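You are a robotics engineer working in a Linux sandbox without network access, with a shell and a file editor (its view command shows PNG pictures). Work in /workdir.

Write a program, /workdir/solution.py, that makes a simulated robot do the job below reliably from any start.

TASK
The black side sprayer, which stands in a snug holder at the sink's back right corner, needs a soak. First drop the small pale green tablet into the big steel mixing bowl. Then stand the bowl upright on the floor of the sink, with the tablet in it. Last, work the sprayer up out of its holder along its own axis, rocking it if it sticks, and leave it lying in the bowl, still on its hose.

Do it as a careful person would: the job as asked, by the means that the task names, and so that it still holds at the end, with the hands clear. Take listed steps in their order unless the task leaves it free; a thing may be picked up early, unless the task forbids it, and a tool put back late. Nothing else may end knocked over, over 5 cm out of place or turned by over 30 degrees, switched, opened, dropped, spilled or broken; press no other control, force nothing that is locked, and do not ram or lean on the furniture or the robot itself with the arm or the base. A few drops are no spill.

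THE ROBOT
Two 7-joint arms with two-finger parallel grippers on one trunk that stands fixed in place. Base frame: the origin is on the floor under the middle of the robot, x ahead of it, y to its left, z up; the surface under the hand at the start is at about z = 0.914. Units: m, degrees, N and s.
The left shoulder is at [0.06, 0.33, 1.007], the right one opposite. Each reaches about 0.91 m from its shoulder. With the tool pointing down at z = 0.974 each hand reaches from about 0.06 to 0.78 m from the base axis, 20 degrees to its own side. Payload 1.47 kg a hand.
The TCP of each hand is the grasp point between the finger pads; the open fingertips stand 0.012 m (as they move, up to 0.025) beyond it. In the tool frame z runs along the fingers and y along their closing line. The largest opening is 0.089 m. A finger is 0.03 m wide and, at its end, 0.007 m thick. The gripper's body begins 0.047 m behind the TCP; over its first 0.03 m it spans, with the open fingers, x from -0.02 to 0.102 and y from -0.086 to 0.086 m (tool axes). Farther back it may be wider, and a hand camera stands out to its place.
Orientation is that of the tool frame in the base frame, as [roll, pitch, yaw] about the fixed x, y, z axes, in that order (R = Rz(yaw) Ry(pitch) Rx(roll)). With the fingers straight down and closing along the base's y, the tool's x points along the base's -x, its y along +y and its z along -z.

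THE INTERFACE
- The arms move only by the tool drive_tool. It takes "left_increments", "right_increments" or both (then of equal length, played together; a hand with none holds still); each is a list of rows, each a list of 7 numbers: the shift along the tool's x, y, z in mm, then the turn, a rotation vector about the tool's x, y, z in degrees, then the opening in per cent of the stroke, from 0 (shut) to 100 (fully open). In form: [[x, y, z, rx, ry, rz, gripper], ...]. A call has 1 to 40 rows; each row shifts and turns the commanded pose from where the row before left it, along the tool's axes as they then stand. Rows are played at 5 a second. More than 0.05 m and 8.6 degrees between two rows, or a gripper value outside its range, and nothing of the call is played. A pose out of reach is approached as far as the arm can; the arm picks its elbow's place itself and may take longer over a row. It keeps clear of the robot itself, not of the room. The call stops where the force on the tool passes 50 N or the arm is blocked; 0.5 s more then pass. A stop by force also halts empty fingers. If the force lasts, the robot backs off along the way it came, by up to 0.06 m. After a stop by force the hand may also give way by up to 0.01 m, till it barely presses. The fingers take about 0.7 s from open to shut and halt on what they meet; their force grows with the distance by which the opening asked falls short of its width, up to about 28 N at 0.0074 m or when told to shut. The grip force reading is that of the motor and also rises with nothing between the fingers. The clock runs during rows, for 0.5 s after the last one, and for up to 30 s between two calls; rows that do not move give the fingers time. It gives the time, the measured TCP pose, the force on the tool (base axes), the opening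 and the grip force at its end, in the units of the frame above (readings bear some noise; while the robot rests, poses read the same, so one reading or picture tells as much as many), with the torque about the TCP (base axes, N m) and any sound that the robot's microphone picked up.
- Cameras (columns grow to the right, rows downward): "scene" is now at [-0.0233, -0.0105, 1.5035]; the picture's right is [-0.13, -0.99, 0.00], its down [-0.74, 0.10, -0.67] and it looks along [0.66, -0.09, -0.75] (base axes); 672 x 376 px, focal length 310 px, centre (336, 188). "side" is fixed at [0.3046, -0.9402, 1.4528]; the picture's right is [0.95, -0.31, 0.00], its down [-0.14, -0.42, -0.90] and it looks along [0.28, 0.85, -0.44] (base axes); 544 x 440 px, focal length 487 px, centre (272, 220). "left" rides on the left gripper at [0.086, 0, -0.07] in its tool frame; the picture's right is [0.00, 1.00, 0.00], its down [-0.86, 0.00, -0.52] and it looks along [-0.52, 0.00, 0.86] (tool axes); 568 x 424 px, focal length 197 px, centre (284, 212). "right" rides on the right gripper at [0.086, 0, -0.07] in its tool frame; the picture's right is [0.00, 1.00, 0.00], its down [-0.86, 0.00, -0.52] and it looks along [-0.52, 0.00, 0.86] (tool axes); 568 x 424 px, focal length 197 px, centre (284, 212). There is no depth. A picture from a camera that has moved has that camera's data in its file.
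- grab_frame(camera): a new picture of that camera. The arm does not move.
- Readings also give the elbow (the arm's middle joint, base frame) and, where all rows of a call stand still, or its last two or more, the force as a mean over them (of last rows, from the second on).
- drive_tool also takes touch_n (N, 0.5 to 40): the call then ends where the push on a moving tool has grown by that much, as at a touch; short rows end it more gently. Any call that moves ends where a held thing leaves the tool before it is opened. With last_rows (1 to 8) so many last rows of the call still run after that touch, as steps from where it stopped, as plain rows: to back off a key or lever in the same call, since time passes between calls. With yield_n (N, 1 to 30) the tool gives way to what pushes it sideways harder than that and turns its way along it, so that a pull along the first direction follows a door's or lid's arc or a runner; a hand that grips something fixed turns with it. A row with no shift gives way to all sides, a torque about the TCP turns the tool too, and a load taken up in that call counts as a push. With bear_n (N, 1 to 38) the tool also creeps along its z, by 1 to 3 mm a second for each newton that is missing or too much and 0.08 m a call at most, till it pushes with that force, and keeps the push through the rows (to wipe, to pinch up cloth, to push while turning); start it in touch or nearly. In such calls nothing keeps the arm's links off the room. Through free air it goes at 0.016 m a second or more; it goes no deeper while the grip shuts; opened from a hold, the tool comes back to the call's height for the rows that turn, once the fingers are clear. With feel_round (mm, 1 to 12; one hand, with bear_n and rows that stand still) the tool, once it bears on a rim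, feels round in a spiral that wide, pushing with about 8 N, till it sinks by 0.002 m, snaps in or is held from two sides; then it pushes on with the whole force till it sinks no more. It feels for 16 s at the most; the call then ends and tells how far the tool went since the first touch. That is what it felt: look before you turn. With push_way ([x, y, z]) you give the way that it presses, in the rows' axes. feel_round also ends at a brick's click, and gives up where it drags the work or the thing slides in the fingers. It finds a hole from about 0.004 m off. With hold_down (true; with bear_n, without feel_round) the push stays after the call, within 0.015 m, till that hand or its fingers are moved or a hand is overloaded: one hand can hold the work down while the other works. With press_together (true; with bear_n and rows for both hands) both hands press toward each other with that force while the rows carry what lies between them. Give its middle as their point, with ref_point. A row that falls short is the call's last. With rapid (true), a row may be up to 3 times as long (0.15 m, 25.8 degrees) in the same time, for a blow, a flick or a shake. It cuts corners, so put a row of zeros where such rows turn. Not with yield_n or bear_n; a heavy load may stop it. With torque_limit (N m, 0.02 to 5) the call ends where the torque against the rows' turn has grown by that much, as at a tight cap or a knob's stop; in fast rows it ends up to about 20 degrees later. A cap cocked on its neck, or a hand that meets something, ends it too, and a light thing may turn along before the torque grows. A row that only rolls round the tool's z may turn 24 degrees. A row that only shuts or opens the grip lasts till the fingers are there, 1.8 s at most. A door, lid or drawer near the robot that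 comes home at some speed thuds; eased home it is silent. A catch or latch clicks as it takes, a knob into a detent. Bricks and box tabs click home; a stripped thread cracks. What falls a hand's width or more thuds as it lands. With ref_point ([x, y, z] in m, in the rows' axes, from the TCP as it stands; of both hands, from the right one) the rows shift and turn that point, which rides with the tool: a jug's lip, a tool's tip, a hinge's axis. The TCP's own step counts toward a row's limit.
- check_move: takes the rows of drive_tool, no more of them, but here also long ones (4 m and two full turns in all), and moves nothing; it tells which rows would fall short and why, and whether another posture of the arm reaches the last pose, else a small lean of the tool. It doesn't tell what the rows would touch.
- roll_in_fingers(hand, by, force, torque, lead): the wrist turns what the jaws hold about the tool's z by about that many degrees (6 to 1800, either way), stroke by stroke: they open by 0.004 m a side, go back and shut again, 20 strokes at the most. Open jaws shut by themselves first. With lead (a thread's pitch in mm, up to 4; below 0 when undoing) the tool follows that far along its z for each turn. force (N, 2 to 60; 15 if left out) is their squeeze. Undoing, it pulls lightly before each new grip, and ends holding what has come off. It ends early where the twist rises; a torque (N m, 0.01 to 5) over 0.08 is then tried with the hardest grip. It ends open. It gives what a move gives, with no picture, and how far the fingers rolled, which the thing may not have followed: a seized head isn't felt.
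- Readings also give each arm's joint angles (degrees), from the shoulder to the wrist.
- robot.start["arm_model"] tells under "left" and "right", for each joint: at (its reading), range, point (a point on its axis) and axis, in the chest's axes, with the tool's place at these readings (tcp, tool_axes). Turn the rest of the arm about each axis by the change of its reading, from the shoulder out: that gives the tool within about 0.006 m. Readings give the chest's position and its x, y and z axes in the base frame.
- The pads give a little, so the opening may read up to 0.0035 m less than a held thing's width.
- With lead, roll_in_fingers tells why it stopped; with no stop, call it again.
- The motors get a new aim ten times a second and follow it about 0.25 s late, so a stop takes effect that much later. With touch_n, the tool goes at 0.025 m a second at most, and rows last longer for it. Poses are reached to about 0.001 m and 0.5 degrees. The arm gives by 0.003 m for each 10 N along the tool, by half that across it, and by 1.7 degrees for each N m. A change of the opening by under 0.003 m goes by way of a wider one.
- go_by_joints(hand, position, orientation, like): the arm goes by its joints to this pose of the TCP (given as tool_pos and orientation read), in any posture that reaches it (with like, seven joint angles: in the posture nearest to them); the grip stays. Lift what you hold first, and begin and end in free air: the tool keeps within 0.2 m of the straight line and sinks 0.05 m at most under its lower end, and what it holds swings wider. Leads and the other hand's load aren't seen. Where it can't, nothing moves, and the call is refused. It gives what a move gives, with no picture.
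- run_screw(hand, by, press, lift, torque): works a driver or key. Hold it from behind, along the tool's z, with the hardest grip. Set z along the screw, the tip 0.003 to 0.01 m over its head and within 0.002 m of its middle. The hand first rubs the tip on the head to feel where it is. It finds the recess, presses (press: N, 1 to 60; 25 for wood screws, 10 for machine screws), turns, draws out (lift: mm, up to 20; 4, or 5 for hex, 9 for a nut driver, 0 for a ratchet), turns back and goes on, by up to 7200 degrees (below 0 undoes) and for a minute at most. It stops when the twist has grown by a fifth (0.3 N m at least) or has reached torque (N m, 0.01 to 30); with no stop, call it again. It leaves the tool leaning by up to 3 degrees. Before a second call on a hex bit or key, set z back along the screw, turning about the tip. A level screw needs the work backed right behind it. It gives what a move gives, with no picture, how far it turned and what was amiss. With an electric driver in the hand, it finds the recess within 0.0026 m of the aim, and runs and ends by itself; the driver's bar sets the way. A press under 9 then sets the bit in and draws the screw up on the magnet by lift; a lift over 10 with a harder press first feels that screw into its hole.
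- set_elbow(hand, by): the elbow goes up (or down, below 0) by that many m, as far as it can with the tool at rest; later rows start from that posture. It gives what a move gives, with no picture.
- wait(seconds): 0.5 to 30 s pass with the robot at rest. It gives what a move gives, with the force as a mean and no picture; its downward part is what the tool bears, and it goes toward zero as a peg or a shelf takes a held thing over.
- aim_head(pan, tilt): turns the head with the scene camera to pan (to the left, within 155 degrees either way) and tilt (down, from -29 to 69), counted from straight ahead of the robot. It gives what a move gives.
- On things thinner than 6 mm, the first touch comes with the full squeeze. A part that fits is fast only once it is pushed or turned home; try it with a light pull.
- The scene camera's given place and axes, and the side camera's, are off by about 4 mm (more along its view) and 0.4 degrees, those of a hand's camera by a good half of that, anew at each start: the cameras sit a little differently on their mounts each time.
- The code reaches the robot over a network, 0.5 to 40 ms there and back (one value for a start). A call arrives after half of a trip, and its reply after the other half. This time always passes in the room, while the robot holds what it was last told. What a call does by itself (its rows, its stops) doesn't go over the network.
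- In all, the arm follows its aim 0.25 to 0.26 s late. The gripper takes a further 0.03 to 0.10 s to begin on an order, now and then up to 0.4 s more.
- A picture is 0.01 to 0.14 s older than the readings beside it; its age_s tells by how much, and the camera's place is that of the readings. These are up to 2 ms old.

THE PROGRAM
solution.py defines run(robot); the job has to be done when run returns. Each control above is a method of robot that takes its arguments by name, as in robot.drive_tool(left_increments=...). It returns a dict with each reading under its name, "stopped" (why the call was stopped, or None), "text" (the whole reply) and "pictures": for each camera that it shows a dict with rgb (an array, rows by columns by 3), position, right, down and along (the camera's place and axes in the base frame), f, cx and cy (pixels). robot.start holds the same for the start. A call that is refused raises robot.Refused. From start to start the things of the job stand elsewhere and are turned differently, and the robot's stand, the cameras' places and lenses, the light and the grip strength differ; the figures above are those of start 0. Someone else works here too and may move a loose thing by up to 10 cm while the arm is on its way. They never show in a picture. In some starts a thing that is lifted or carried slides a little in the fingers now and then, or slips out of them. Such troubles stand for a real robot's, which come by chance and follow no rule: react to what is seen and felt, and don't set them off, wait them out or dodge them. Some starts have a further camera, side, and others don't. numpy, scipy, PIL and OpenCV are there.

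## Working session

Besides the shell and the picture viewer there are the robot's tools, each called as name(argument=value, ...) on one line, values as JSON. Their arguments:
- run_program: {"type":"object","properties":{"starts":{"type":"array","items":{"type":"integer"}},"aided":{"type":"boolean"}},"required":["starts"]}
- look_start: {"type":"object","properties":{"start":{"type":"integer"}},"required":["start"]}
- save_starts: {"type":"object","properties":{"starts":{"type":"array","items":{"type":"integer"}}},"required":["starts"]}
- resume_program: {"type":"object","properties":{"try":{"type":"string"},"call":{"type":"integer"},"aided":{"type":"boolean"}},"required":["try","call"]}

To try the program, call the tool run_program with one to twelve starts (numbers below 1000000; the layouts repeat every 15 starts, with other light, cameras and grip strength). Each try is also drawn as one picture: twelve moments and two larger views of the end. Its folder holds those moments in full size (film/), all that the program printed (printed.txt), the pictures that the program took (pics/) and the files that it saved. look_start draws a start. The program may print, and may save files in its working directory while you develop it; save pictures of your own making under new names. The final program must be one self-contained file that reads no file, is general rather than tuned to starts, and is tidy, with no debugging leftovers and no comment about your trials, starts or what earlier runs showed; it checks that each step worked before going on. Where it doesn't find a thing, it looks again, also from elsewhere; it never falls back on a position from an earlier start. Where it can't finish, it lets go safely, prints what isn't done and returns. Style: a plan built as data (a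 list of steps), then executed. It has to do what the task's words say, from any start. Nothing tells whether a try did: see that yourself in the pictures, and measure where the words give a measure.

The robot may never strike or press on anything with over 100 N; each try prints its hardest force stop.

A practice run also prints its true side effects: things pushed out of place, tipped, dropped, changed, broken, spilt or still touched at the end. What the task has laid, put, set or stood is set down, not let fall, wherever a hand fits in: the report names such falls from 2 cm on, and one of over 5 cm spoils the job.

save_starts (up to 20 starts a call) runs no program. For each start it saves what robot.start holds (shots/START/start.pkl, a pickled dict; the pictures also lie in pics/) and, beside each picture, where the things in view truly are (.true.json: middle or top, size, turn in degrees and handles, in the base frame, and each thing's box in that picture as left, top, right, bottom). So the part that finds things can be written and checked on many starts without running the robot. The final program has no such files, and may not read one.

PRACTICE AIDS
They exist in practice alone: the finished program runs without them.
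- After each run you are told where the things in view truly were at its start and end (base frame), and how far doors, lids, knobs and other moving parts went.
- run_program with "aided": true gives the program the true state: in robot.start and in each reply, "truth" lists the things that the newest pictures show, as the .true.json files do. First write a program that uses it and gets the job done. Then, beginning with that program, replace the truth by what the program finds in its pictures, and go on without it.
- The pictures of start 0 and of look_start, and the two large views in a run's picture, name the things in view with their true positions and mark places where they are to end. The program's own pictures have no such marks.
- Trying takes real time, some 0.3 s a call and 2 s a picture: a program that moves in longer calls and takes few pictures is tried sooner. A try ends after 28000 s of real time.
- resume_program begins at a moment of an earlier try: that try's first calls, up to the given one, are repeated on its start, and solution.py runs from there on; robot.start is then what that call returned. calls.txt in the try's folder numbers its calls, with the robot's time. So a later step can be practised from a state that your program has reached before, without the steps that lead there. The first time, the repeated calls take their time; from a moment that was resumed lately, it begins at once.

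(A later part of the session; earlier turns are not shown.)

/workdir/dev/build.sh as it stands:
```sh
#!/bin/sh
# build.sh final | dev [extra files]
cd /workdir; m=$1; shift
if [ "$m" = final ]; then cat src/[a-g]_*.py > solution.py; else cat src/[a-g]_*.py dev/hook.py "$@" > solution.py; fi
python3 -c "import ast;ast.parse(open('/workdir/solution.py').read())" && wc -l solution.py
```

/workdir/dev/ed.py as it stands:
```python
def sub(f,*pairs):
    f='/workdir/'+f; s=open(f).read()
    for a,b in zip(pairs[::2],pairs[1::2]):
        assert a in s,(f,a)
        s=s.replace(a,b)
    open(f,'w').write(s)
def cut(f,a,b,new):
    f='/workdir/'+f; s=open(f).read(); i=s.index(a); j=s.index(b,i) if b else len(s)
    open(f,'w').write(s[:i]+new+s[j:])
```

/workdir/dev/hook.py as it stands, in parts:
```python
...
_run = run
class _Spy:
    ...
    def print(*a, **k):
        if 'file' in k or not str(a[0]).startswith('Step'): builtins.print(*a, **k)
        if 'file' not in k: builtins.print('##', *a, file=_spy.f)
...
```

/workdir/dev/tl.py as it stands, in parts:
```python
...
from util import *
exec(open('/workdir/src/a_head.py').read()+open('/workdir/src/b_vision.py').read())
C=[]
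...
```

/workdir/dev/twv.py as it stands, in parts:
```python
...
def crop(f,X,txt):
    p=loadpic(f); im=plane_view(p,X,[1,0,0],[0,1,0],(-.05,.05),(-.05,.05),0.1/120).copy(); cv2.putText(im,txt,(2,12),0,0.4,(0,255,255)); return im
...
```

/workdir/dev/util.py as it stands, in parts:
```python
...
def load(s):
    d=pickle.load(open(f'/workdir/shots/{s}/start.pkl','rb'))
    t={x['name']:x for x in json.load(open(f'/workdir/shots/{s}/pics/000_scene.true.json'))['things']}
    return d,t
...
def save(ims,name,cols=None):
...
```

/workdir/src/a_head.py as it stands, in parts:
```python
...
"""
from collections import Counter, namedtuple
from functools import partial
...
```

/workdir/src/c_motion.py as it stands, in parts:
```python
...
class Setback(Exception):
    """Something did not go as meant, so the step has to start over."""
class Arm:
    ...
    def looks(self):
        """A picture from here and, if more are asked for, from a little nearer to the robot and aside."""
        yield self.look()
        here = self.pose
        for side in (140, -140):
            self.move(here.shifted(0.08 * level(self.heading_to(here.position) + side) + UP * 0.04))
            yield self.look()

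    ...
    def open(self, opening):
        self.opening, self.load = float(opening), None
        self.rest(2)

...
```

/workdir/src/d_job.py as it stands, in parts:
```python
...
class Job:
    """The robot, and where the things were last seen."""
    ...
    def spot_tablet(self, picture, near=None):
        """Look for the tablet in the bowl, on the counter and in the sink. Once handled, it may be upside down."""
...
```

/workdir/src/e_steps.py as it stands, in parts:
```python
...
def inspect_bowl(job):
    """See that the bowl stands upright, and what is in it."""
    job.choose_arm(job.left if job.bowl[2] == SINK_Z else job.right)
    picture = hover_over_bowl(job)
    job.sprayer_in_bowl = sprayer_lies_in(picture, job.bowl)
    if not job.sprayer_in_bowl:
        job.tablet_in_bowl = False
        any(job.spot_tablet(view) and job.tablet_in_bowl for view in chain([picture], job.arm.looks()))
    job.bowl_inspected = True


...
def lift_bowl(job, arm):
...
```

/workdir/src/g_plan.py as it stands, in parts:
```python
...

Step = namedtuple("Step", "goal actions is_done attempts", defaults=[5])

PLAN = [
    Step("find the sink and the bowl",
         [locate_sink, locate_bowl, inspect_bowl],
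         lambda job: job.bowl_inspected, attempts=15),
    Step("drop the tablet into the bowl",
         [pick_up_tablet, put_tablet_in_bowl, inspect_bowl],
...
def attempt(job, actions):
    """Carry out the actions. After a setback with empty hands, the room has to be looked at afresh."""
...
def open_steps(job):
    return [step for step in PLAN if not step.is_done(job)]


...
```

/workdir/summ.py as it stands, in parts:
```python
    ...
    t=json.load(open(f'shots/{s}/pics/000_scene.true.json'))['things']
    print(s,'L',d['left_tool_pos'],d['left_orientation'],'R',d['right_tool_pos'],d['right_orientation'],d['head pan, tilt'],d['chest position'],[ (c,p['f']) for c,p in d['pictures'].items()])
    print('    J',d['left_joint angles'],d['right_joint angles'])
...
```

View /workdir/runs/043_start119/film.png

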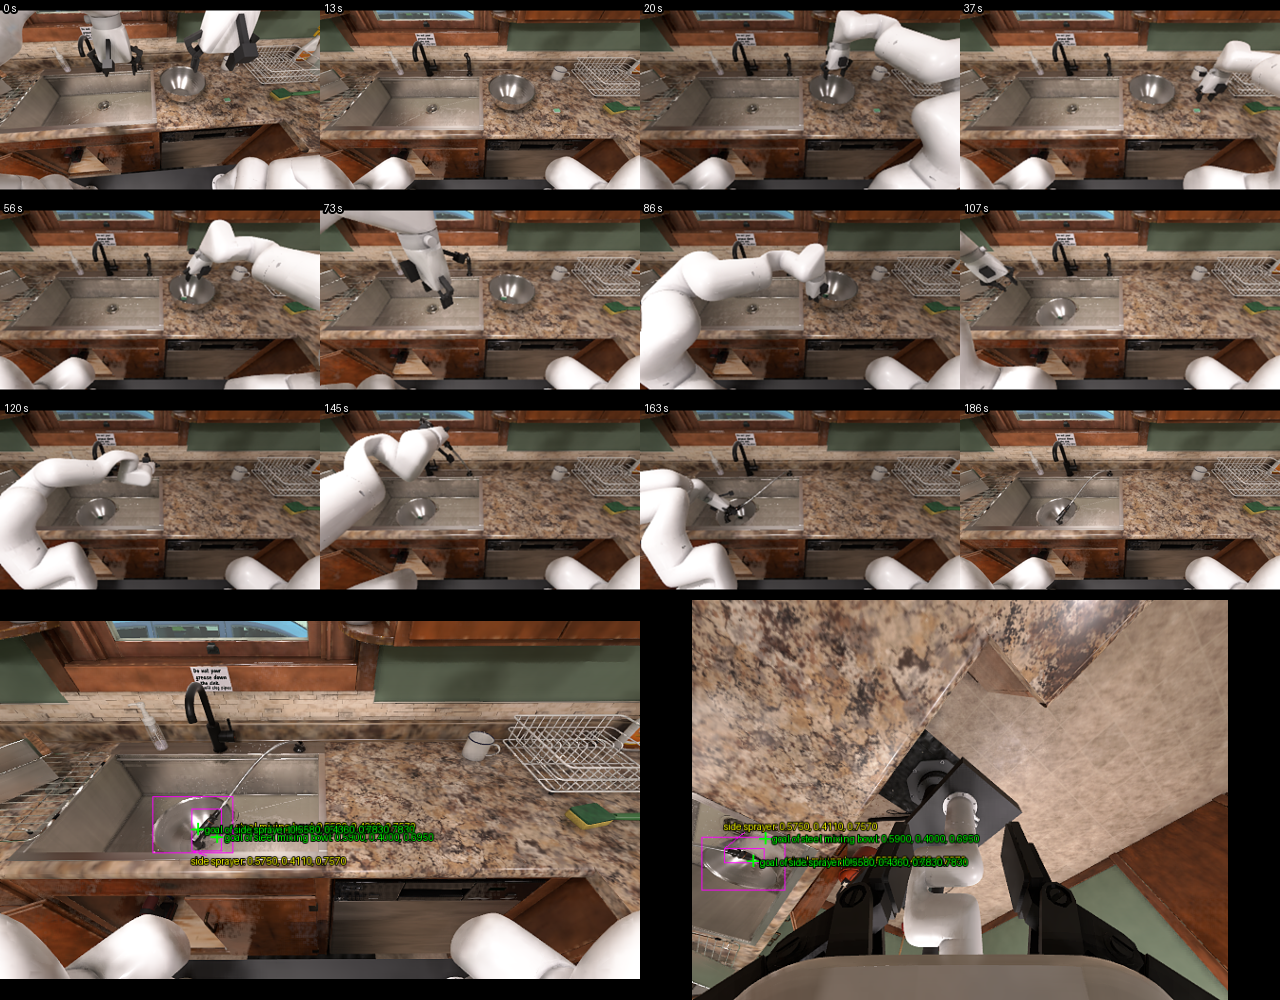

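```bash
cd /workdir && python3 - <<'E'
from PIL import Image
import glob
fs=['runs/043_start119/pics/039_right.png','runs/043_start119/pics/051_right.png','runs/043_start119/pics/076_left.png','runs/043_start119/pics/126_left.png']
im=Image.new('RGB',(1136,848))
for i,f in enumerate(fs): im.paste(Image.open(f).resize((568,424)),((i%2)*568,(i//2)*424))
im.save('/tmp/s119.png')
im=Image.new('RGB',(4*340,3*280))
for i,s in enumerate(range(110,122)):
    f=sorted(glob.glob(f'runs/043_start{s}/pics/*_left.png'))[-1]
    a=Image.open(f); w,h=a.size
    im.paste(a.crop((w//2-130,10,w//2+130,224)).resize((340,280)),((i%4)*340,(i//4)*280))
im.save('/tmp/ends43.png')
E
cut -c1-100 runs/043_start120/calls.txt | sed -n 44,75p
```

```text
44 73.4 s drive_tool
45 73.4 s grab_frame
46 76.0 s drive_tool
47 76.0 s grab_frame
48 79.2 s drive_tool
49 80.5 s drive_tool
50 83.0 s drive_tool
51 86.5 s drive_tool
52 87.6 s drive_tool
53 89.7 s drive_tool
54 91.4 s drive_tool
55 93.3 s go_by_joints
56 95.4 s go_by_joints
57 96.5 s aim_head
58 96.5 s grab_frame
59 99.7 s go_by_joints
60 103.4 s drive_tool
61 103.4 s grab_frame
62 105.4 s go_by_joints
63 107.6 s go_by_joints
64 109.9 s go_by_joints
65 113.6 s drive_tool
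66 113.6 s grab_frame
67 116.2 s drive_tool
68 116.2 s grab_frame
69 119.5 s drive_tool
70 120.9 s drive_tool
71 122.6 s drive_tool
72 124.9 s drive_tool
73 128.8 s drive_tool
74 132.4 s drive_tool
75 135.7 s drive_tool
```

View /tmp/s119.png

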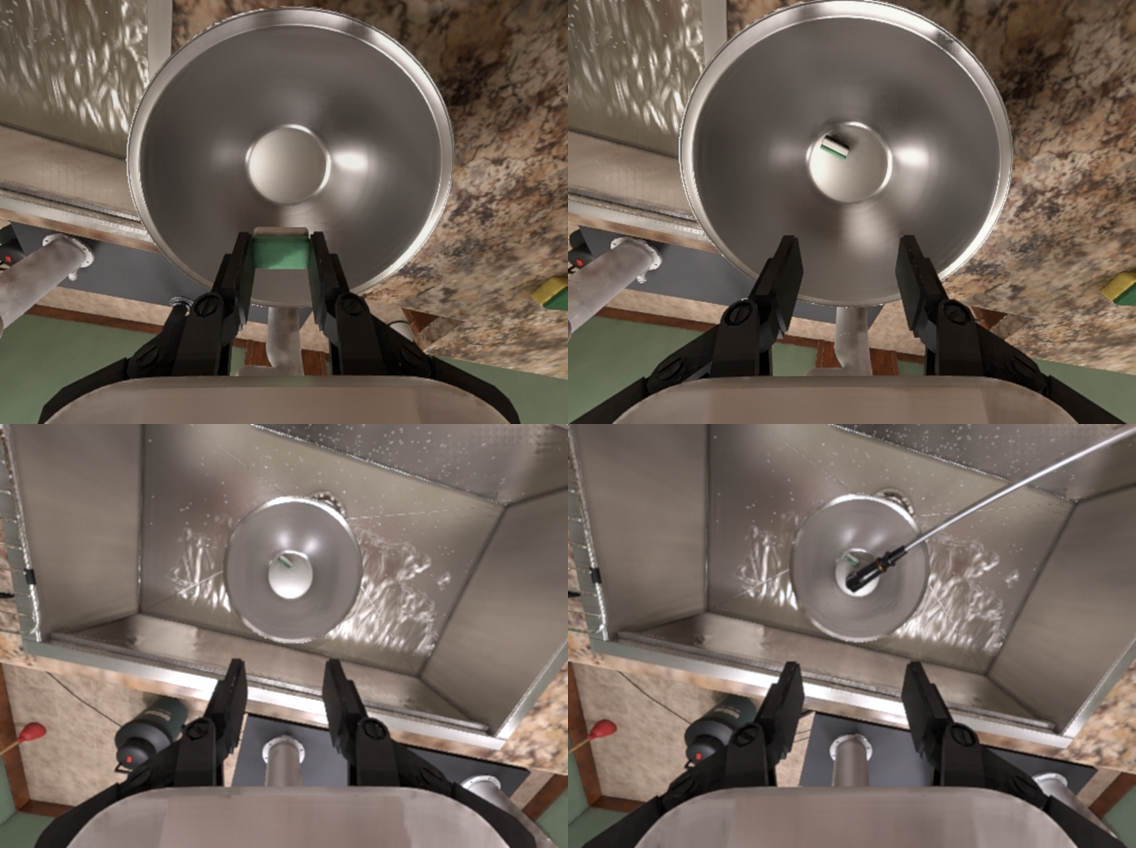

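View /tmp/ends43.png

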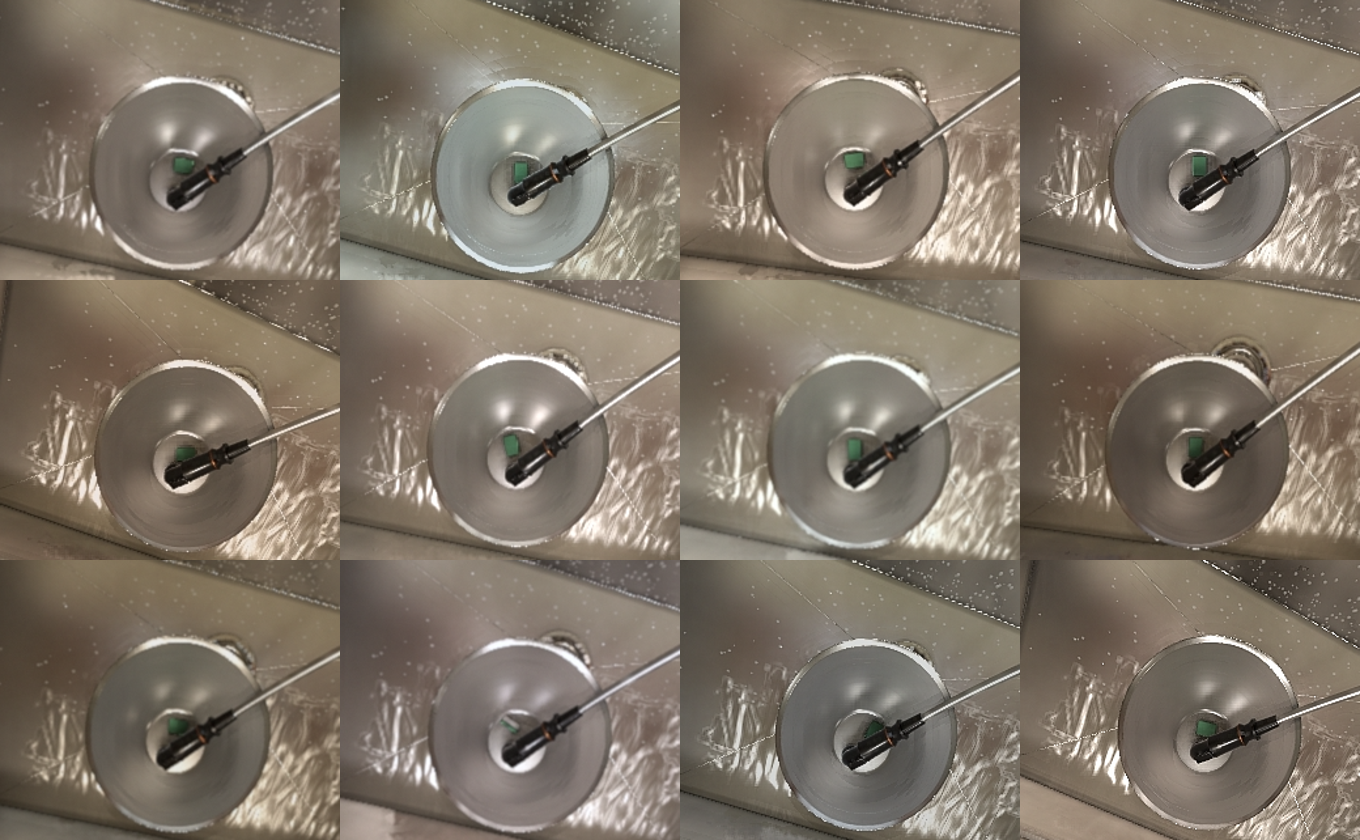

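```bash
cd /workdir && cat dev/hook.py && cat dev/trouble.py && cat dev/x7.py dev/p.py && python3 - <<'E'
from PIL import Image, ImageDraw
import glob, json, numpy as np
im=Image.new('RGB',(4*320,3*240))
for i,s in enumerate(range(110,122)):
    best=None
    for f in sorted(glob.glob(f'runs/043_start{s}/pics/*_right.png'))[1:]:
        a=np.asarray(Image.open(f).convert('RGB')).astype(int); h,w,_=a.shape
        c=a[225:300,w//2-30:w//2+30]
        g=((c[...,1]-c[...,0])>20).mean()
        if best is None or g>best[0]: best=(g,f)
    a=Image.open(best[1]); w,h=a.size
    t=a.crop((w//2-80,200,w//2+80,320)).resize((320,240)); ImageDraw.Draw(t).text((4,4),f'{s} {best[1][-13:]}',fill='yellow')
    im.paste(t,((i%4)*320,(i//4)*240))
im.save('/tmp/holds43.png')
E
```

```text
# ======== development logging (not in the final file)
import pickle as _pk
_run = run
class _Spy:
    def __init__(s, r):
        s.r = r; s.start = r.start; s.Refused = r.Refused; s.f = open('log.txt', 'w', buffering=1); s.n = 0; s.truth = {}; s.now = r.start; s.calls = 0; s.shown = {}; s.tr(r.start)
    def tr(s, rep):
        for x in rep.get('truth') or []:
            s.truth[x['name']] = x
            t = '%s %s yaw %s tilt %s %s' % (x['name'][-7:], x.get('centre') or x.get('top'), x.get('yaw'), x.get('tilt'), x.get('foot_top_z'))
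            if s.shown.get(x['name']) != t: s.shown[x['name']] = t; print('      TRUE', t, file=s.f)
    def __getattr__(s, name):
        def call(**kw):
            s.calls += 1
            n = getattr(s.r, name)(**kw)
            f = lambda v, k: ' '.join(('%.' + str(k) + 'f') % a for a in v)
            if name in ('drive_tool', 'go_by_joints', 'set_elbow'):
                s.now = n
                h = kw.get('hand') or ('left' if 'left_increments' in kw else 'right')
                ex = [l[:120] for l in n['text'].split('\n') if not l.startswith(('left_', 'right_', 'time', 'chest', 'head', 'left joints', 'right joints'))]
                print(s.calls, n['time'], h[0], name[0] + ('t' if 'touch_n' in kw else ''), f(np.array(n[h + '_tool_pos']) * 1000, 0), '|', f(n[h + '_orientation'], 0), 'F', f(n[h + '_contact_force'], 1), 'T', f(n[h + '_torque'], 2), 'w%.1f' % (n[h + '_width'] * 1000), 'J', f(n[h + '_joint angles'], 0), *ex, file=s.f)
            s.tr(n)
            if name == 'grab_frame':
                s.n += 1; cam = kw['camera']
                print(s.calls, 'PIC', s.n, cam, file=s.f)
            return n
        return call
def _wrap(name, fmt):
    fn = globals()[name]
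    def w(*a, **k):
        r = fn(*a, **k)
        if hasattr(r, '__next__'): r = list(r)
        with np.printoptions(precision=3, suppress=True): print('   ', name, fmt(r), file=_spy.f)
        return r
    globals()[name] = w
def run(robot):
    global _spy, print
    _spy = _Spy(robot)
    for n in ('find_sink', 'find_bowl', 'find_standing_sprayer'): _wrap(n, lambda r: '%s %.2f' % (np.array(r[0]), r[1]))
    for n in ('find_green_tablets', 'find_white_tablets'):
        if n in globals(): _wrap(n, lambda r: ' '.join('%s %d %.2f' % t for t in sorted(r, key=lambda t: t[2])[:2]))
    _wrap('sprayer_lies_in', str)
    import builtins
    def print(*a, **k):
        if 'file' in k or not str(a[0]).startswith('Step'): builtins.print(*a, **k)
        if 'file' not in k: builtins.print('##', *a, file=_spy.f)
    globals().get('_dev_run', _run)(_spy)
"""moves of things while no hand holds them, and slides while held"""
import sys,glob,re,numpy as np
from scipy.spatial.transform import Rotation as R
for r in sorted(sum([glob.glob('/workdir/runs/%s*'%a) for a in sys.argv[1:]],[])):
    o=[];cur=None;last={};rel={};pw=99
    for l in open(r+'/log.txt'):
        m=re.match(r'(\d+) \S+ [lr] \S+ (\S+ \S+ \S+) \| (\S+ \S+ \S+) F .*? w([0-9.]+)',l)
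        if m: pw=cur[2] if cur else 99; cur=(np.array(m[2].split(),float),R.from_euler('xyz',np.array(m[3].split(),float),degrees=True),float(m[4]),m[1])
        m=re.match(r' +TRUE +(tablet|ng bowl|sprayer) (\[.*?\])',l)
        if m:
            p=np.array(eval(m[2]))*1000; n=m[1]
            if cur:
                d=np.linalg.norm(p-cur[0]); held=cur[2]<40 and (d<35 if n!='ng bowl' else 110<d<160 and cur[2]<19)
                if held:
                    v=cur[1].inv().apply(p-cur[0])
                    if n in rel and np.linalg.norm(v-rel[n])>(3 if n!='ng bowl' else 5): o.append('%s slid %.0f @%s'%(n,np.linalg.norm(v-rel[n]),cur[3]))
                    rel[n]=v
                else:
                    rel.pop(n,None)
                    if n in last and cur[2]>40 and pw>40 and np.linalg.norm(p-last[n])>6: o.append('%s moved %.0f @%s'%(n,np.linalg.norm(p-last[n]),cur[3]))
            last[n]=p
    if o: print(r[14:],'; '.join(o))
# fault injection: let the load go after a random carried distance
_drive = Arm.drive
_left = {}
def _faulty(self, rows, **options):
    if self.load in _left:
        for k, row in enumerate(rows):
            _left[self.load] -= np.linalg.norm(row[:3]) / 1000
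            if _left[self.load] < 0:
                del _left[self.load]; key = f"{self.name}_increments"
                if k: self.robot.drive_tool(**{key: rows[:k]})
                r = self.robot.drive_tool(**{key: [[0.] * 6 + [70.]] * 3})
                print('INJECTED drop of', self.load, 'at sink', np.round(self.sink.local(r[self.name + '_tool_pos']), 2), 'z', r[self.name + '_tool_pos'][2])
                _drive(self, self.still_rows(2)); raise Setback('injected, still held')
    return _drive(self, rows, **options)
Arm.drive = _faulty
def _dev_run(robot):
    rng = np.random.default_rng(int(np.asarray(robot.start['pictures']['scene']['rgb']).sum()))
    for name, (a, b) in FAULTS.items(): _left[name] = rng.uniform(a, b)
    if STOP_AFTER: del PLAN[STOP_AFTER:-1]
    _run(robot)
DS=[-40,-25,20]
```

View /tmp/holds43.png

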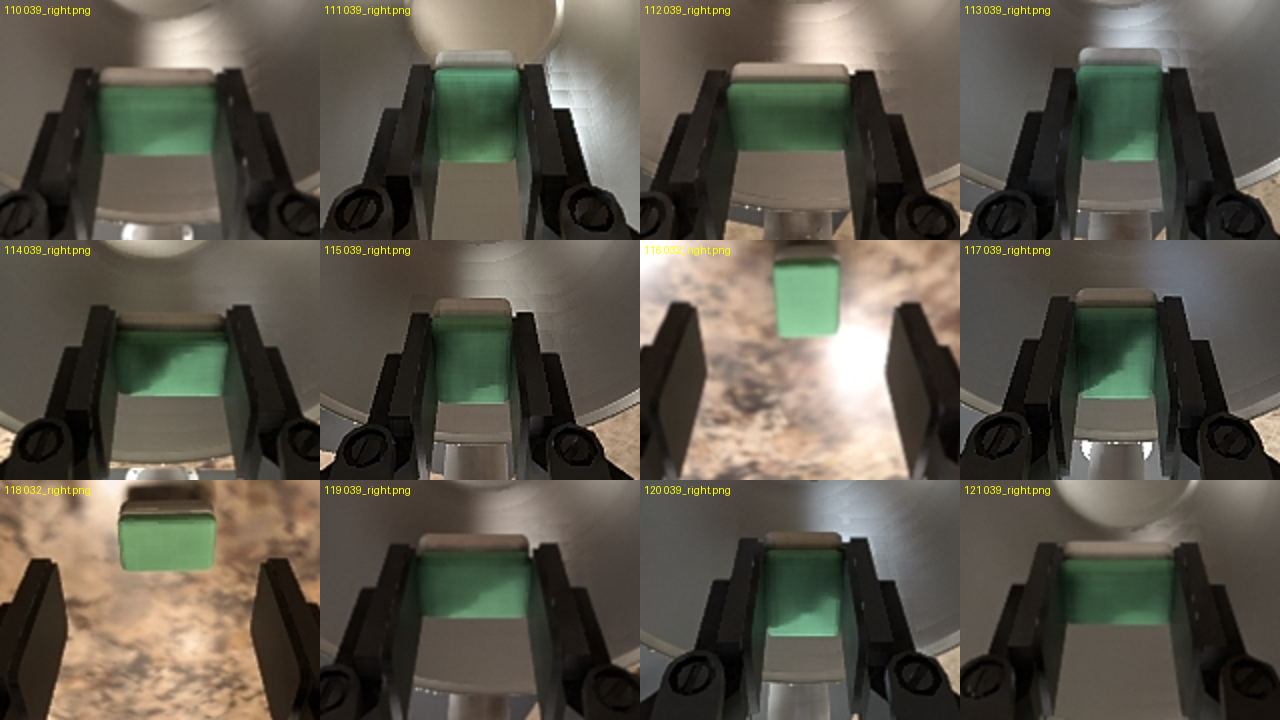

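```bash
cd /workdir && mkdir -p keep && cp solution.py keep/solution_043.py && cp -r src keep/src_043 && for r in 026 027 028 029 030 031 033 034 040 041 042; do ls -d runs/${r}_* 2>/dev/null | wc -l | tr '\n' ' '; echo run $r; python3 dev/trouble.py $r 2>/dev/null | cut -c1-160; done; ls dev src
```

```text
7 run 026
026_start17 tablet slid 3 @63; tablet slid 3 @85
026_start25 tablet slid 4 @104
026_start29 tablet slid 5 @85; tablet slid 3 @120
6 run 027
027_start17 tablet slid 5 @38
027_start38 tablet slid 3 @100
8 run 028
028_start78 tablet slid 4 @31; ng bowl slid 5 @51
028_start86 tablet slid 3 @30; ng bowl slid 5 @67; sprayer slid 5 @93
028_start87 tablet slid 3 @30; ng bowl slid 8 @64
028_start88 sprayer slid 3 @89
028_start91 sprayer slid 3 @80; sprayer slid 7 @83
8 run 029
029_start5 ng bowl slid 11 @79; ng bowl slid 19 @80; ng bowl slid 5 @101
8 run 030
030_start10 ng bowl slid 8 @75
030_start12 tablet slid 5 @31
030_start13 tablet slid 4 @31
030_start14 tablet slid 4 @30; ng bowl slid 14 @51
4 run 031
031_start18 ng bowl slid 30 @72
031_start28 ng bowl slid 9 @76
031_start3 ng bowl slid 27 @72
1 run 033
1 run 034
1 run 040
12 run 041
041_start0 sprayer slid 3 @25; sprayer slid 4 @30
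041_start12 sprayer slid 3 @30
041_start13 sprayer slid 12 @28; sprayer slid 5 @30
041_start19 sprayer slid 3 @30
041_start27 sprayer slid 5 @30
041_start28 sprayer slid 4 @30
041_start4 sprayer slid 5 @25; sprayer slid 6 @30
10 run 042
042_start46 tablet slid 4 @31; ng bowl slid 6 @52
042_start98 ng bowl slid 8 @54
dev:
base.py
bowlset.pkl
bs.py
build.sh
crop.py
e2.py
e3.py
e4.py
ed.py
ends.py
hook.py
jt.py
kin.py
layout.py
lg.sh
mont.py
p.py
rel.py
sm.py
t_bowl2.py
t_bowl3.py
t_spr.py
tb.py
tb2.py
tl.py
trouble.py
tt.py
tv.py
tw.py
twv.py
util.py
wcrop.py
white.py
x1.py
x2.py
x3.py
x4.py
x5.py
x6.py
x7.py
x8.py
x9.py

src:
a_head.py
b_vision.py
c_motion.py
d_job.py
e_steps.py
f_sprayer.py
g_plan.py
```

```bash
cd /workdir && printf "FAULTS={'sprayer':(0.03,1.25)}\nSTOP_AFTER=0\n" > dev/p.py && sh dev/build.sh dev dev/x7.py dev/p.py; cat dev/ed.py; cat dev/kin.py | head -40
```

```text
1109 solution.py
def sub(f,*pairs):
    f='/workdir/'+f; s=open(f).read()
    for a,b in zip(pairs[::2],pairs[1::2]):
        assert a in s,(f,a)
        s=s.replace(a,b)
    open(f,'w').write(s)
def cut(f,a,b,new):
    f='/workdir/'+f; s=open(f).read(); i=s.index(a); j=s.index(b,i) if b else len(s)
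    open(f,'w').write(s[:i]+new+s[j:])
import numpy as np
from scipy.spatial.transform import Rotation as Rot
class Kin:
    def __init__(s,start,h):
        m=start['arm_model'][h]
        C=np.array(start['chest axes'],float).T; c=np.array(start['chest position'],float)
        s.at=np.array(m['at'],float); s.range=np.array(m['range'],float)
        s.pt=np.array(m['point'])@C.T+c; s.ax=np.array(m['axis'])@C.T; s.ax/=np.linalg.norm(s.ax,axis=1)[:,None]
        s.tcp=C@m['tcp']+c; s.R=C@np.array(m['tool_axes']).T
    def fk(s,q):
        Rs=Rot.from_rotvec(s.ax*np.radians(np.array(q)-s.at)[:,None]).as_matrix()
        R=np.eye(3); t=np.zeros(3); P=[];A=[]
        for i in range(7):
            P.append(R@s.pt[i]+t); A.append(R@s.ax[i])
            t=t+R@(s.pt[i]-Rs[i]@s.pt[i]); R=R@Rs[i]
        return R@s.tcp+t,R@s.R,np.array(P),np.array(A)
    def ik(s,p,R,q0,free=(0,1,2,3,4,5,6),it=80,margin=3):
        q=np.array(q0,float); free=list(free)
        for k in range(it):
            x,X,P,A=s.fk(q)
            e=np.r_[p-x,0.3*Rot.from_matrix(R@X.T).as_rotvec()]
            if np.linalg.norm(e)<1e-4: break
            J=np.vstack([np.cross(A,x-P).T,0.3*A.T])[:,free]
            d=J.T@np.linalg.solve(J@J.T+1e-4*np.eye(6),e)
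            d*=min(1,0.35/np.abs(d).max())
            q[free]+=np.degrees(d); q=np.clip(q,s.range[:,0]+margin,s.range[:,1]-margin)
        return q,np.linalg.norm(e)
```

run_program(starts=[0,1,2,3,4,5,6,7], aided=true)

```text
start 0: the program ran to its end; ended at 172 s after 96 calls; force stops 0; side effects: sprayer was dropped, not set down; side sprayer was let fall 20 cm into its place; picture: runs/044_start0/film.png
truly, at the start (base frame, m): dishwasher tablet middle [0.602, -0.494, 0.921], turned -158.0 degrees; steel mixing bowl middle [0.554, -0.243, 0.976], turned -42.0 degrees; sink top [0.64, 0.45, 0.695], turned -90.0 degrees; side sprayer middle [0.917, 0.139, 0.999], turned -90.0 degrees
truly, at the end (base frame, m): dishwasher tablet middle [0.656, 0.501, 0.707], turned -159.0 degrees; steel mixing bowl middle [0.62, 0.486, 0.758], turned -46.0 degrees; sink top [0.64, 0.45, 0.695], turned -90.0 degrees; side sprayer middle [0.66, 0.43, 0.769], turned 161.0 degrees
truly, parts that move: dishwasher power button slides from 0 (shut) to 3 (open) mm: -0 at the start, -0 to -0 on the way, -0 at the end; dishwasher start button slides from 0 (shut) to 3 (open) mm: -0 at the start, -0 to -0 on the way, -0 at the end; sprayer trigger slides from 0 (shut) to 5 (open) mm: -0 at the start, -0 to -0 on the way, -0 at the end; tap lever turns from 0 (shut) to 56 (open) degrees: 0 at the start, 0 to 0 on the way, 0 at the end; tap temperature dial turns from 0 (shut) to 75 (open) degrees: 0 at the start, 0 to 0 on the way, 0 at the end; right sink door turns from 0 (shut) to 120 (open) degrees: 0 at the start, 0 to 0 on the way, 0 at the end; soap pump slides from 0 (shut) to 14 (open) mm: -0 at the start, -0 to -0 on the way, -0 at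 the end
INJECTED drop of sprayer at sink [-0.05  0.  ] z 0.9946
Setback: the sprayer slipped out of the fingers
The sprayer lies in the bowl in the sink, with the tablet.

start 1: the program ran to its end; ended at 184 s after 103 calls; force stops 0; side effects: none; picture: runs/044_start1/film.png
truly, at the start (base frame, m): dishwasher tablet middle [0.369, -0.507, 0.921], turned 42.0 degrees; steel mixing bowl middle [0.555, -0.159, 0.976], turned -42.0 degrees; sink top [0.49, 0.45, 0.695], turned -90.0 degrees; side sprayer middle [0.767, 0.139, 0.999], turned -90.0 degrees; sprayer trigger middle [0.731, 0.131, 1.032], slid to -0.0 (shut 0.0, open 0.005)
truly, at the end (base frame, m): dishwasher tablet middle [0.491, 0.487, 0.706], turned 99.0 degrees; steel mixing bowl middle [0.468, 0.488, 0.757], turned -52.0 degrees; sink top [0.49, 0.45, 0.695], turned -90.0 degrees; side sprayer middle [0.493, 0.455, 0.76], turned 71.0 degrees; sponge middle [0.385, -0.74, 0.93]
truly, parts that move: sprayer trigger slides from 0 (shut) to 5 (open) mm: -0 at the start, -0 to -0 on the way, -0 at the end; cloth drawer slides from 0 (shut) to 380 (open) mm: 0 at the start, 0 to 0 on the way, 0 at the end; tap lever turns from 0 (shut) to 56 (open) degrees: 0 at the start, 0 to 0 on the way, 0 at the end; tap temperature dial turns from 0 (shut) to 75 (open) degrees: 0 at the start, 0 to 0 on the way, 0 at the end; right sink door turns from 0 (shut) to 120 (open) degrees: 0 at the start, 0 to 0 on the way, 0 at the end; soap pump slides from 0 (shut) to 14 (open) mm: -0 at the start, -0 to -0 on the way, -0 at the end
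INJECTED drop of sprayer at sink [-0.02  0.05] z 0.8066
Setback: the sprayer slipped out of the fingers
The sprayer lies in the bowl in the sink, with the tablet.

start 2: the program ran to its end; ended at 195 s after 105 calls; force stops 0; side effects: none; picture: runs/044_start2/film.png
truly, at the start (base frame, m): dishwasher tablet middle [0.441, -0.655, 0.921], turned 69.0 degrees; steel mixing bowl middle [0.637, -0.218, 0.976], turned 140.0 degrees; sink top [0.59, 0.35, 0.695], turned -90.0 degrees; side sprayer middle [0.867, 0.039, 0.999], turned -90.0 degrees; sprayer trigger middle [0.831, 0.031, 1.032], slid to -0.0 (shut 0.0, open 0.005)
truly, at the end (base frame, m): dishwasher tablet middle [0.587, 0.406, 0.706], turned 97.0 degrees; steel mixing bowl middle [0.572, 0.393, 0.757], turned 129.0 degrees; sink top [0.59, 0.35, 0.695], turned -90.0 degrees; side sprayer middle [0.615, 0.326, 0.77], turned 62.0 degrees
truly, parts that move: sprayer trigger slides from 0 (shut) to 5 (open) mm: -0 at the start, -0 to -0 on the way, -0 at the end; dishwasher start button slides from 0 (shut) to 3 (open) mm: -0 at the start, -0 to -0 on the way, -0 at the end; cloth drawer slides from 0 (shut) to 380 (open) mm: 0 at the start, 0 to 0 on the way, 0 at the end; dishwasher power button slides from 0 (shut) to 3 (open) mm: -0 at the start, -0 to -0 on the way, -0 at the end; tap lever turns from 0 (shut) to 56 (open) degrees: 0 at the start, 0 to 0 on the way, 0 at the end; tap temperature dial turns from 0 (shut) to 75 (open) degrees: 0 at the start, 0 to 0 on the way, 0 at the end; right sink door turns from 0 (shut) to 120 (open) degrees: 0 at the start, 0 to 0 on the way, 0 at the end; soap pump slides from 0 (shut) to 14 (open) mm: -0 at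 the start, -0 to -0 on the way, -0 at the end
INJECTED drop of sprayer at sink [ 0.26 -0.33] z 1.0366
Setback: injected, still held
The sprayer lies in the bowl in the sink, with the tablet.

start 3: the program ran to its end; ended at 232 s after 130 calls; force stops 0; side effects: none; picture: runs/044_start3/film.png
truly, at the start (base frame, m): dishwasher tablet middle [0.292, -0.349, 0.921], turned 48.0 degrees; steel mixing bowl middle [0.558, -0.216, 0.976], turned -8.0 degrees; sink top [0.49, 0.55, 0.695], turned -90.0 degrees; side sprayer middle [0.768, 0.239, 0.999], turned -90.0 degrees
truly, at the end (base frame, m): dishwasher tablet middle [0.49, 0.588, 0.706], turned 94.0 degrees; steel mixing bowl middle [0.465, 0.584, 0.757], turned -16.0 degrees; side sprayer middle [0.476, 0.559, 0.756], turned 62.0 degrees; sponge middle [0.385, -0.64, 0.93]
truly, parts that move: dishwasher power button slides from 0 (shut) to 3 (open) mm: -0 at the start, -0 to -0 on the way, -0 at the end; sprayer trigger slides from 0 (shut) to 5 (open) mm: -0 at the start, -0 to -0 on the way, -0 at the end; tap lever turns from 0 (shut) to 56 (open) degrees: 0 at the start, 0 to 0 on the way, 0 at the end; tap temperature dial turns from 0 (shut) to 75 (open) degrees: 0 at the start, 0 to 0 on the way, 0 at the end; right sink door turns from 0 (shut) to 120 (open) degrees: 0 at the start, 0 to 0 on the way, 0 at the end; soap pump slides from 0 (shut) to 14 (open) mm: -0 at the start, -0 to -0 on the way, -0 at the end
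INJECTED drop of sprayer at sink [ 0.22 -0.31] z 1.1476
Setback: the sprayer slipped out of the fingers
The sprayer lies in the bowl in the sink, with the tablet.

start 4: the program ran to its end; ended at 921 s after 604 calls; force stops 0; side effects: mixing bowl tipped; sprayer was dropped, not set down; side sprayer was let fall 28 cm into its place; picture: runs/044_start4/film.png
truly, at the start (base frame, m): dishwasher tablet middle [0.391, -0.514, 0.921], turned 120.0 degrees; steel mixing bowl middle [0.605, -0.297, 0.976], turned -100.0 degrees; sink top [0.64, 0.5, 0.695], turned -90.0 degrees; side sprayer middle [0.917, 0.189, 0.999], turned -90.0 degrees
truly, at the end (base frame, m): dishwasher tablet middle [0.661, 0.51, 0.712], turned -105.0 degrees; steel mixing bowl middle [0.651, 0.504, 0.778], turned -98.0 degrees; side sprayer middle [0.741, 0.457, 0.756], turned -27.0 degrees
truly, parts that move: cloth drawer slides from 0 (shut) to 380 (open) mm: 0 at the start, 0 to 0 on the way, 0 at the end; dishwasher power button slides from 0 (shut) to 3 (open) mm: -0 at the start, -0 to -0 on the way, -0 at the end; sprayer trigger slides from 0 (shut) to 5 (open) mm: -0 at the start, -0 to -0 on the way, -0 at the end; tap lever turns from 0 (shut) to 56 (open) degrees: 0 at the start, 0 to 0 on the way, 0 at the end; tap temperature dial turns from 0 (shut) to 75 (open) degrees: 0 at the start, 0 to 0 on the way, 0 at the end; right sink door turns from 0 (shut) to 120 (open) degrees: 0 at the start, 0 to 0 on the way, 0 at the end; soap pump slides from 0 (shut) to 14 (open) mm: -0 at the start, -0 to -0 on the way, -0 at the end
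INJECTED drop of sprayer at sink [-0.07 -0.1 ] z 1.0719
Setback: the sprayer slipped out of the fingers
Setback: the bowl is nowhere to be seen
Setback: the bowl is nowhere to be seen
Setback: the bowl is nowhere to be seen
Setback: the bowl is nowhere to be seen
Setback: the bowl is nowhere to be seen
Setback: the bowl is nowhere to be seen
Setback: the bowl is nowhere to be seen
Setback: the bowl is nowhere to be seen
Setback: the bowl is nowhere to be seen
Setback: the bowl is nowhere to be seen
Setback: the bowl is nowhere to be seen
Setback: the bowl is nowhere to be seen
Setback: the bowl is nowhere to be seen
Setback: the bowl is nowhere to be seen
Not done, or not seen to be done: find the sink and the bowl; lay the sprayer in the bowl

start 5: the program ran to its end; ended at 176 s after 96 calls; force stops 0; side effects: sprayer was dropped, not set down; side sprayer was let fall 19 cm into its place; picture: runs/044_start5/film.png
truly, at the start (base frame, m): dishwasher tablet middle [0.477, -0.645, 0.921], turned 20.0 degrees; steel mixing bowl middle [0.62, -0.125, 0.976], turned -178.0 degrees; sink top [0.64, 0.4, 0.695], turned -90.0 degrees; side sprayer middle [0.917, 0.089, 0.999], turned -90.0 degrees
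truly, at the end (base frame, m): dishwasher tablet middle [0.658, 0.435, 0.706], turned 86.0 degrees; steel mixing bowl middle [0.618, 0.445, 0.758], turned 171.0 degrees; sink top [0.64, 0.4, 0.695], turned -90.0 degrees; side sprayer middle [0.644, 0.383, 0.769], turned 156.0 degrees
truly, parts that move: sprayer trigger slides from 0 (shut) to 5 (open) mm: -0 at the start, -0 to -0 on the way, -0 at the end; dishwasher power button slides from 0 (shut) to 3 (open) mm: -0 at the start, -0 to -0 on the way, -0 at the end; dishwasher start button slides from 0 (shut) to 3 (open) mm: -0 at the start, -0 to -0 on the way, -0 at the end; cloth drawer slides from 0 (shut) to 380 (open) mm: 0 at the start, 0 to 0 on the way, 0 at the end; tap lever turns from 0 (shut) to 56 (open) degrees: 0 at the start, 0 to 0 on the way, 0 at the end; tap temperature dial turns from 0 (shut) to 75 (open) degrees: 0 at the start, 0 to 0 on the way, 0 at the end; right sink door turns from 0 (shut) to 120 (open) degrees: 0 at the start, 0 to 0 on the way, 0 at the end; soap pump slides from 0 (shut) to 14 (open) mm: -0 at the start, -0 to -0 on the way, -0 at the end
INJECTED drop of sprayer at sink [-0.04  0.01] z 0.981
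Setback: the sprayer slipped out of the fingers
The sprayer lies in the bowl in the sink, with the tablet.

start 6: the program ran to its end; ended at 253 s after 172 calls; force stops 0; side effects: sprayer was dropped, not set down; side sprayer was let fall 52 cm into its place; picture: runs/044_start6/film.png
truly, at the start (base frame, m): dishwasher tablet middle [0.415, -0.583, 0.921], turned -49.0 degrees; steel mixing bowl middle [0.722, -0.254, 0.976], turned -36.0 degrees; sink top [0.64, 0.45, 0.695], turned -90.0 degrees; side sprayer middle [0.917, 0.139, 0.999], turned -90.0 degrees
truly, at the end (base frame, m): dishwasher tablet middle [0.609, 0.493, 0.706], turned 13.0 degrees; steel mixing bowl middle [0.591, 0.492, 0.757], turned -28.0 degrees; sink top [0.64, 0.45, 0.695], turned -90.0 degrees; side sprayer middle [0.659, 0.16, 0.763], turned -95.0 degrees
truly, parts that move: sprayer trigger slides from 0 (shut) to 5 (open) mm: -0 at the start, -0 to -0 on the way, -0 at the end; cloth drawer slides from 0 (shut) to 380 (open) mm: 0 at the start, 0 to 0 on the way, 0 at the end; dishwasher power button slides from 0 (shut) to 3 (open) mm: -0 at the start, -0 to -0 on the way, -0 at the end; tap lever turns from 0 (shut) to 56 (open) degrees: 0 at the start, 0 to 0 on the way, 0 at the end; tap temperature dial turns from 0 (shut) to 75 (open) degrees: 0 at the start, 0 to 0 on the way, 0 at the end; right sink door turns from 0 (shut) to 120 (open) degrees: 0 at the start, 0 to 0 on the way, 0 at the end; soap pump slides from 0 (shut) to 14 (open) mm: -0 at the start, -0 to -0 on the way, -0 at the end
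INJECTED drop of sprayer at sink [ 0.03 -0.24] z 1.304
Setback: the sprayer slipped out of the fingers
Setback: the sprayer is not seen in its holder
Setback: the sprayer is not seen in its holder
Setback: the sprayer is not seen in its holder
Setback: the sprayer is not seen in its holder
Not done, or not seen to be done: lay the sprayer in the bowl

start 7: the program ran to its end; ended at 238 s after 159 calls; force stops 0; side effects: sprayer was dropped, not set down; side sprayer was let fall 52 cm into its place; picture: runs/044_start7/film.png
truly, at the start (base frame, m): dishwasher tablet middle [0.434, -0.382, 0.921], turned 168.0 degrees; steel mixing bowl middle [0.48, -0.19, 0.976], turned -169.0 degrees; sink top [0.64, 0.35, 0.695], turned -90.0 degrees; side sprayer middle [0.917, 0.039, 0.999], turned -90.0 degrees
truly, at the end (base frame, m): dishwasher tablet middle [0.651, 0.415, 0.706], turned -80.0 degrees; steel mixing bowl middle [0.626, 0.41, 0.757], turned -173.0 degrees; sink top [0.64, 0.35, 0.695], turned -90.0 degrees; side sprayer middle [0.763, -0.016, 0.773], turned -75.0 degrees
truly, parts that move: dishwasher power button slides from 0 (shut) to 3 (open) mm: -0 at the start, -0 to -0 on the way, -0 at the end; dishwasher start button slides from 0 (shut) to 3 (open) mm: -0 at the start, -0 to -0 on the way, -0 at the end; sprayer trigger slides from 0 (shut) to 5 (open) mm: -0 at the start, -0 to -0 on the way, -0 at the end; tap lever turns from 0 (shut) to 56 (open) degrees: 0 at the start, 0 to 0 on the way, 0 at the end; tap temperature dial turns from 0 (shut) to 75 (open) degrees: 0 at the start, 0 to 0 on the way, 0 at the end; right sink door turns from 0 (shut) to 120 (open) degrees: 0 at the start,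 0 to 0 on the way, 0 at the end; soap pump slides from 0 (shut) to 14 (open) mm: -0 at the start, -0 to -0 on the way, -0 at the end; sash window slides from 0 (shut) to 380 (open) mm: -0 at the start, -0 to -0 on the way, -0 at the end
INJECTED drop of sprayer at sink [ 0.07 -0.28] z 1.3244
Setback: the sprayer slipped out of the fingers
Setback: the sprayer is not seen in its holder
Setback: the sprayer is not seen in its holder
Setback: the sprayer is not seen in its holder
Setback: the sprayer is not seen in its holder
Not done, or not seen to be done: lay the sprayer in the bowl
```

```bash
cd /workdir && sh dev/build.sh final && python3 - <<'E'
from PIL import Image
import glob
im=Image.new('RGB',(1200,800))
for i,s in enumerate((4,6,7)):
    f=sorted(glob.glob(f'runs/044_start{s}/pics/*_scene.png'))[-5]
    im.paste(Image.open(f).crop((0,40,340,330)).resize((400,340)),(i*400,0))
for i,s in enumerate((0,6,7)):
    f=sorted(glob.glob(f'runs/044_start{s}/pics/*_left.png'))[-1]
    im.paste(Image.open(f).crop((168,0,568,340)),(i*400,340))
im.crop((0,0,1200,680)).save('/tmp/drop.png')
E
for s in 0 4 5 6 7; do grep "TRUE sprayer" runs/044_start$s/log.txt | tail -1; done
```

```text
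1038 solution.py
      TRUE sprayer [0.66, 0.43, 0.769] yaw 161.0 tilt 142 [0.678, 0.86]
      TRUE sprayer [0.741, 0.457, 0.756] yaw -27.0 tilt 133 [0.673, 0.838]
      TRUE sprayer [0.644, 0.383, 0.769] yaw 156.0 tilt 139 [0.681, 0.857]
      TRUE sprayer [0.659, 0.16, 0.763] yaw -95.0 tilt 155 [0.669, 0.856]
      TRUE sprayer [0.763, -0.016, 0.773] yaw -75.0 tilt 169 [0.683, 0.863]
```

View /tmp/drop.png

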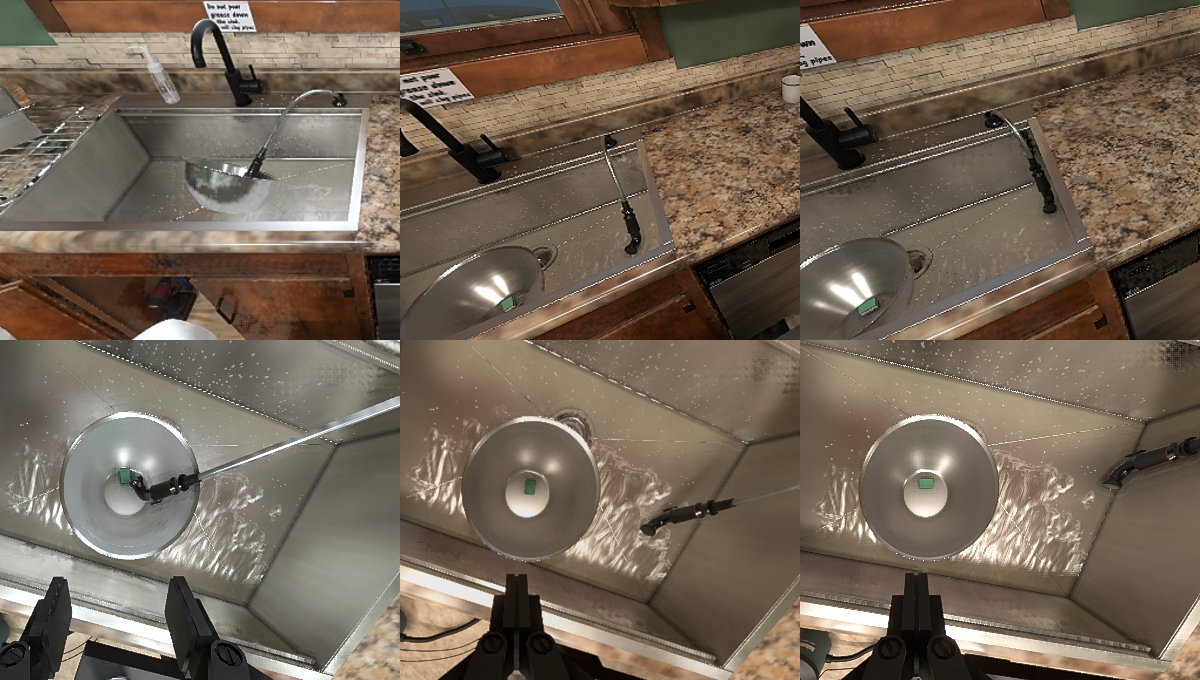

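```bash
cd /workdir && python3 - <<'E'
exec(open('dev/ed.py').read())
sub('src/e_steps.py',
'''        any(job.spot_tablet(view) and job.tablet_in_bowl for view in chain([picture], job.arm.looks()))
''','''        for view in chain([picture], job.arm.looks()):
            if job.spot_tablet(view) and job.tablet_in_bowl:
                break
''')
sub('src/a_head.py','from collections import Counter, namedtuple','from collections import namedtuple')
sub('src/g_plan.py',
'Step = namedtuple("Step", "goal actions is_done attempts", defaults=[5])\n','ATTEMPTS = 5\n\nStep = namedtuple("Step", "goal actions is_done")\n',
'lambda job: job.bowl_inspected, attempts=15),','lambda job: job.bowl_inspected),')
cut('src/g_plan.py','def run(robot):',None,'''def give_up(job):
    attempt(job, [set_load_down])
    attempt(job, [free_hand, park_hands])
    print("Not done, or not seen to be done: " + "; ".join(step.goal for step in open_steps(job)))


def run(robot):
    """Work on the first open step till none is left. A step that a later one reopens gets new attempts."""
    job = Job(robot)
    attempts = [0] * len(PLAN)
    while open_steps(job):
        step = open_steps(job)[0]
        number = PLAN.index(step)
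        if attempts[number] == ATTEMPTS:
            give_up(job)
            return
        attempts[:number] = [0] * number
        attempts[number] += 1
        print(f"Step: {step.goal}")
        attempt(job, [free_hand, *step.actions])
    print("The sprayer lies in the bowl in the sink, with the tablet.")
''')
E
cat > dev/x10.py <<'E'
# fault injection: an action that always fails while a thing is held
def _dev_run(robot):
    def fail(job): raise Setback('injected')
    k = int(np.asarray(robot.start['pictures']['scene']['rgb']).sum()) % 1000
    import os
    n = len([d for d in os.listdir('/tmp') if d.startswith('giveup_')]) if False else KIND
    if n == 0: PLAN[1].actions[1] = fail
    if n == 1: PLAN[2].actions[1] = lambda job: (lift_bowl(job, job.left), fail(job))
    if n == 2: PLAN[3].actions[2] = fail
    if n == 3: PLAN[3].actions[3] = fail
    print('kind', n)
    _run(robot)
E
python3 - <<'E'
s=open('/workdir/dev/x10.py').read()
i=s.index('    k = int'); j=s.index('    if n == 0')
open('/workdir/dev/x10.py','w').write(s[:i]+"    n = int(abs(robot.start['right_tool_pos'][1]) * 1000) % 4\n"+s[j:])
import pickle,glob
for k in range(15):
    try: print(k,int(abs(pickle.load(open(f'/workdir/shots/{k}/start.pkl','rb'))['right_tool_pos'][1])*1000)%4,end=' | ')
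    except Exception as e: print(k,'-',end=' | ')
E
sh dev/build.sh dev dev/x10.py
```

```text
0 0 | 1 0 | 2 3 | 3 3 | 4 2 | 5 1 | 6 1 | 7 0 | 8 3 | 9 1 | 10 1 | 11 2 | 12 3 | 13 1 | 14 2 | 1108 solution.py
```

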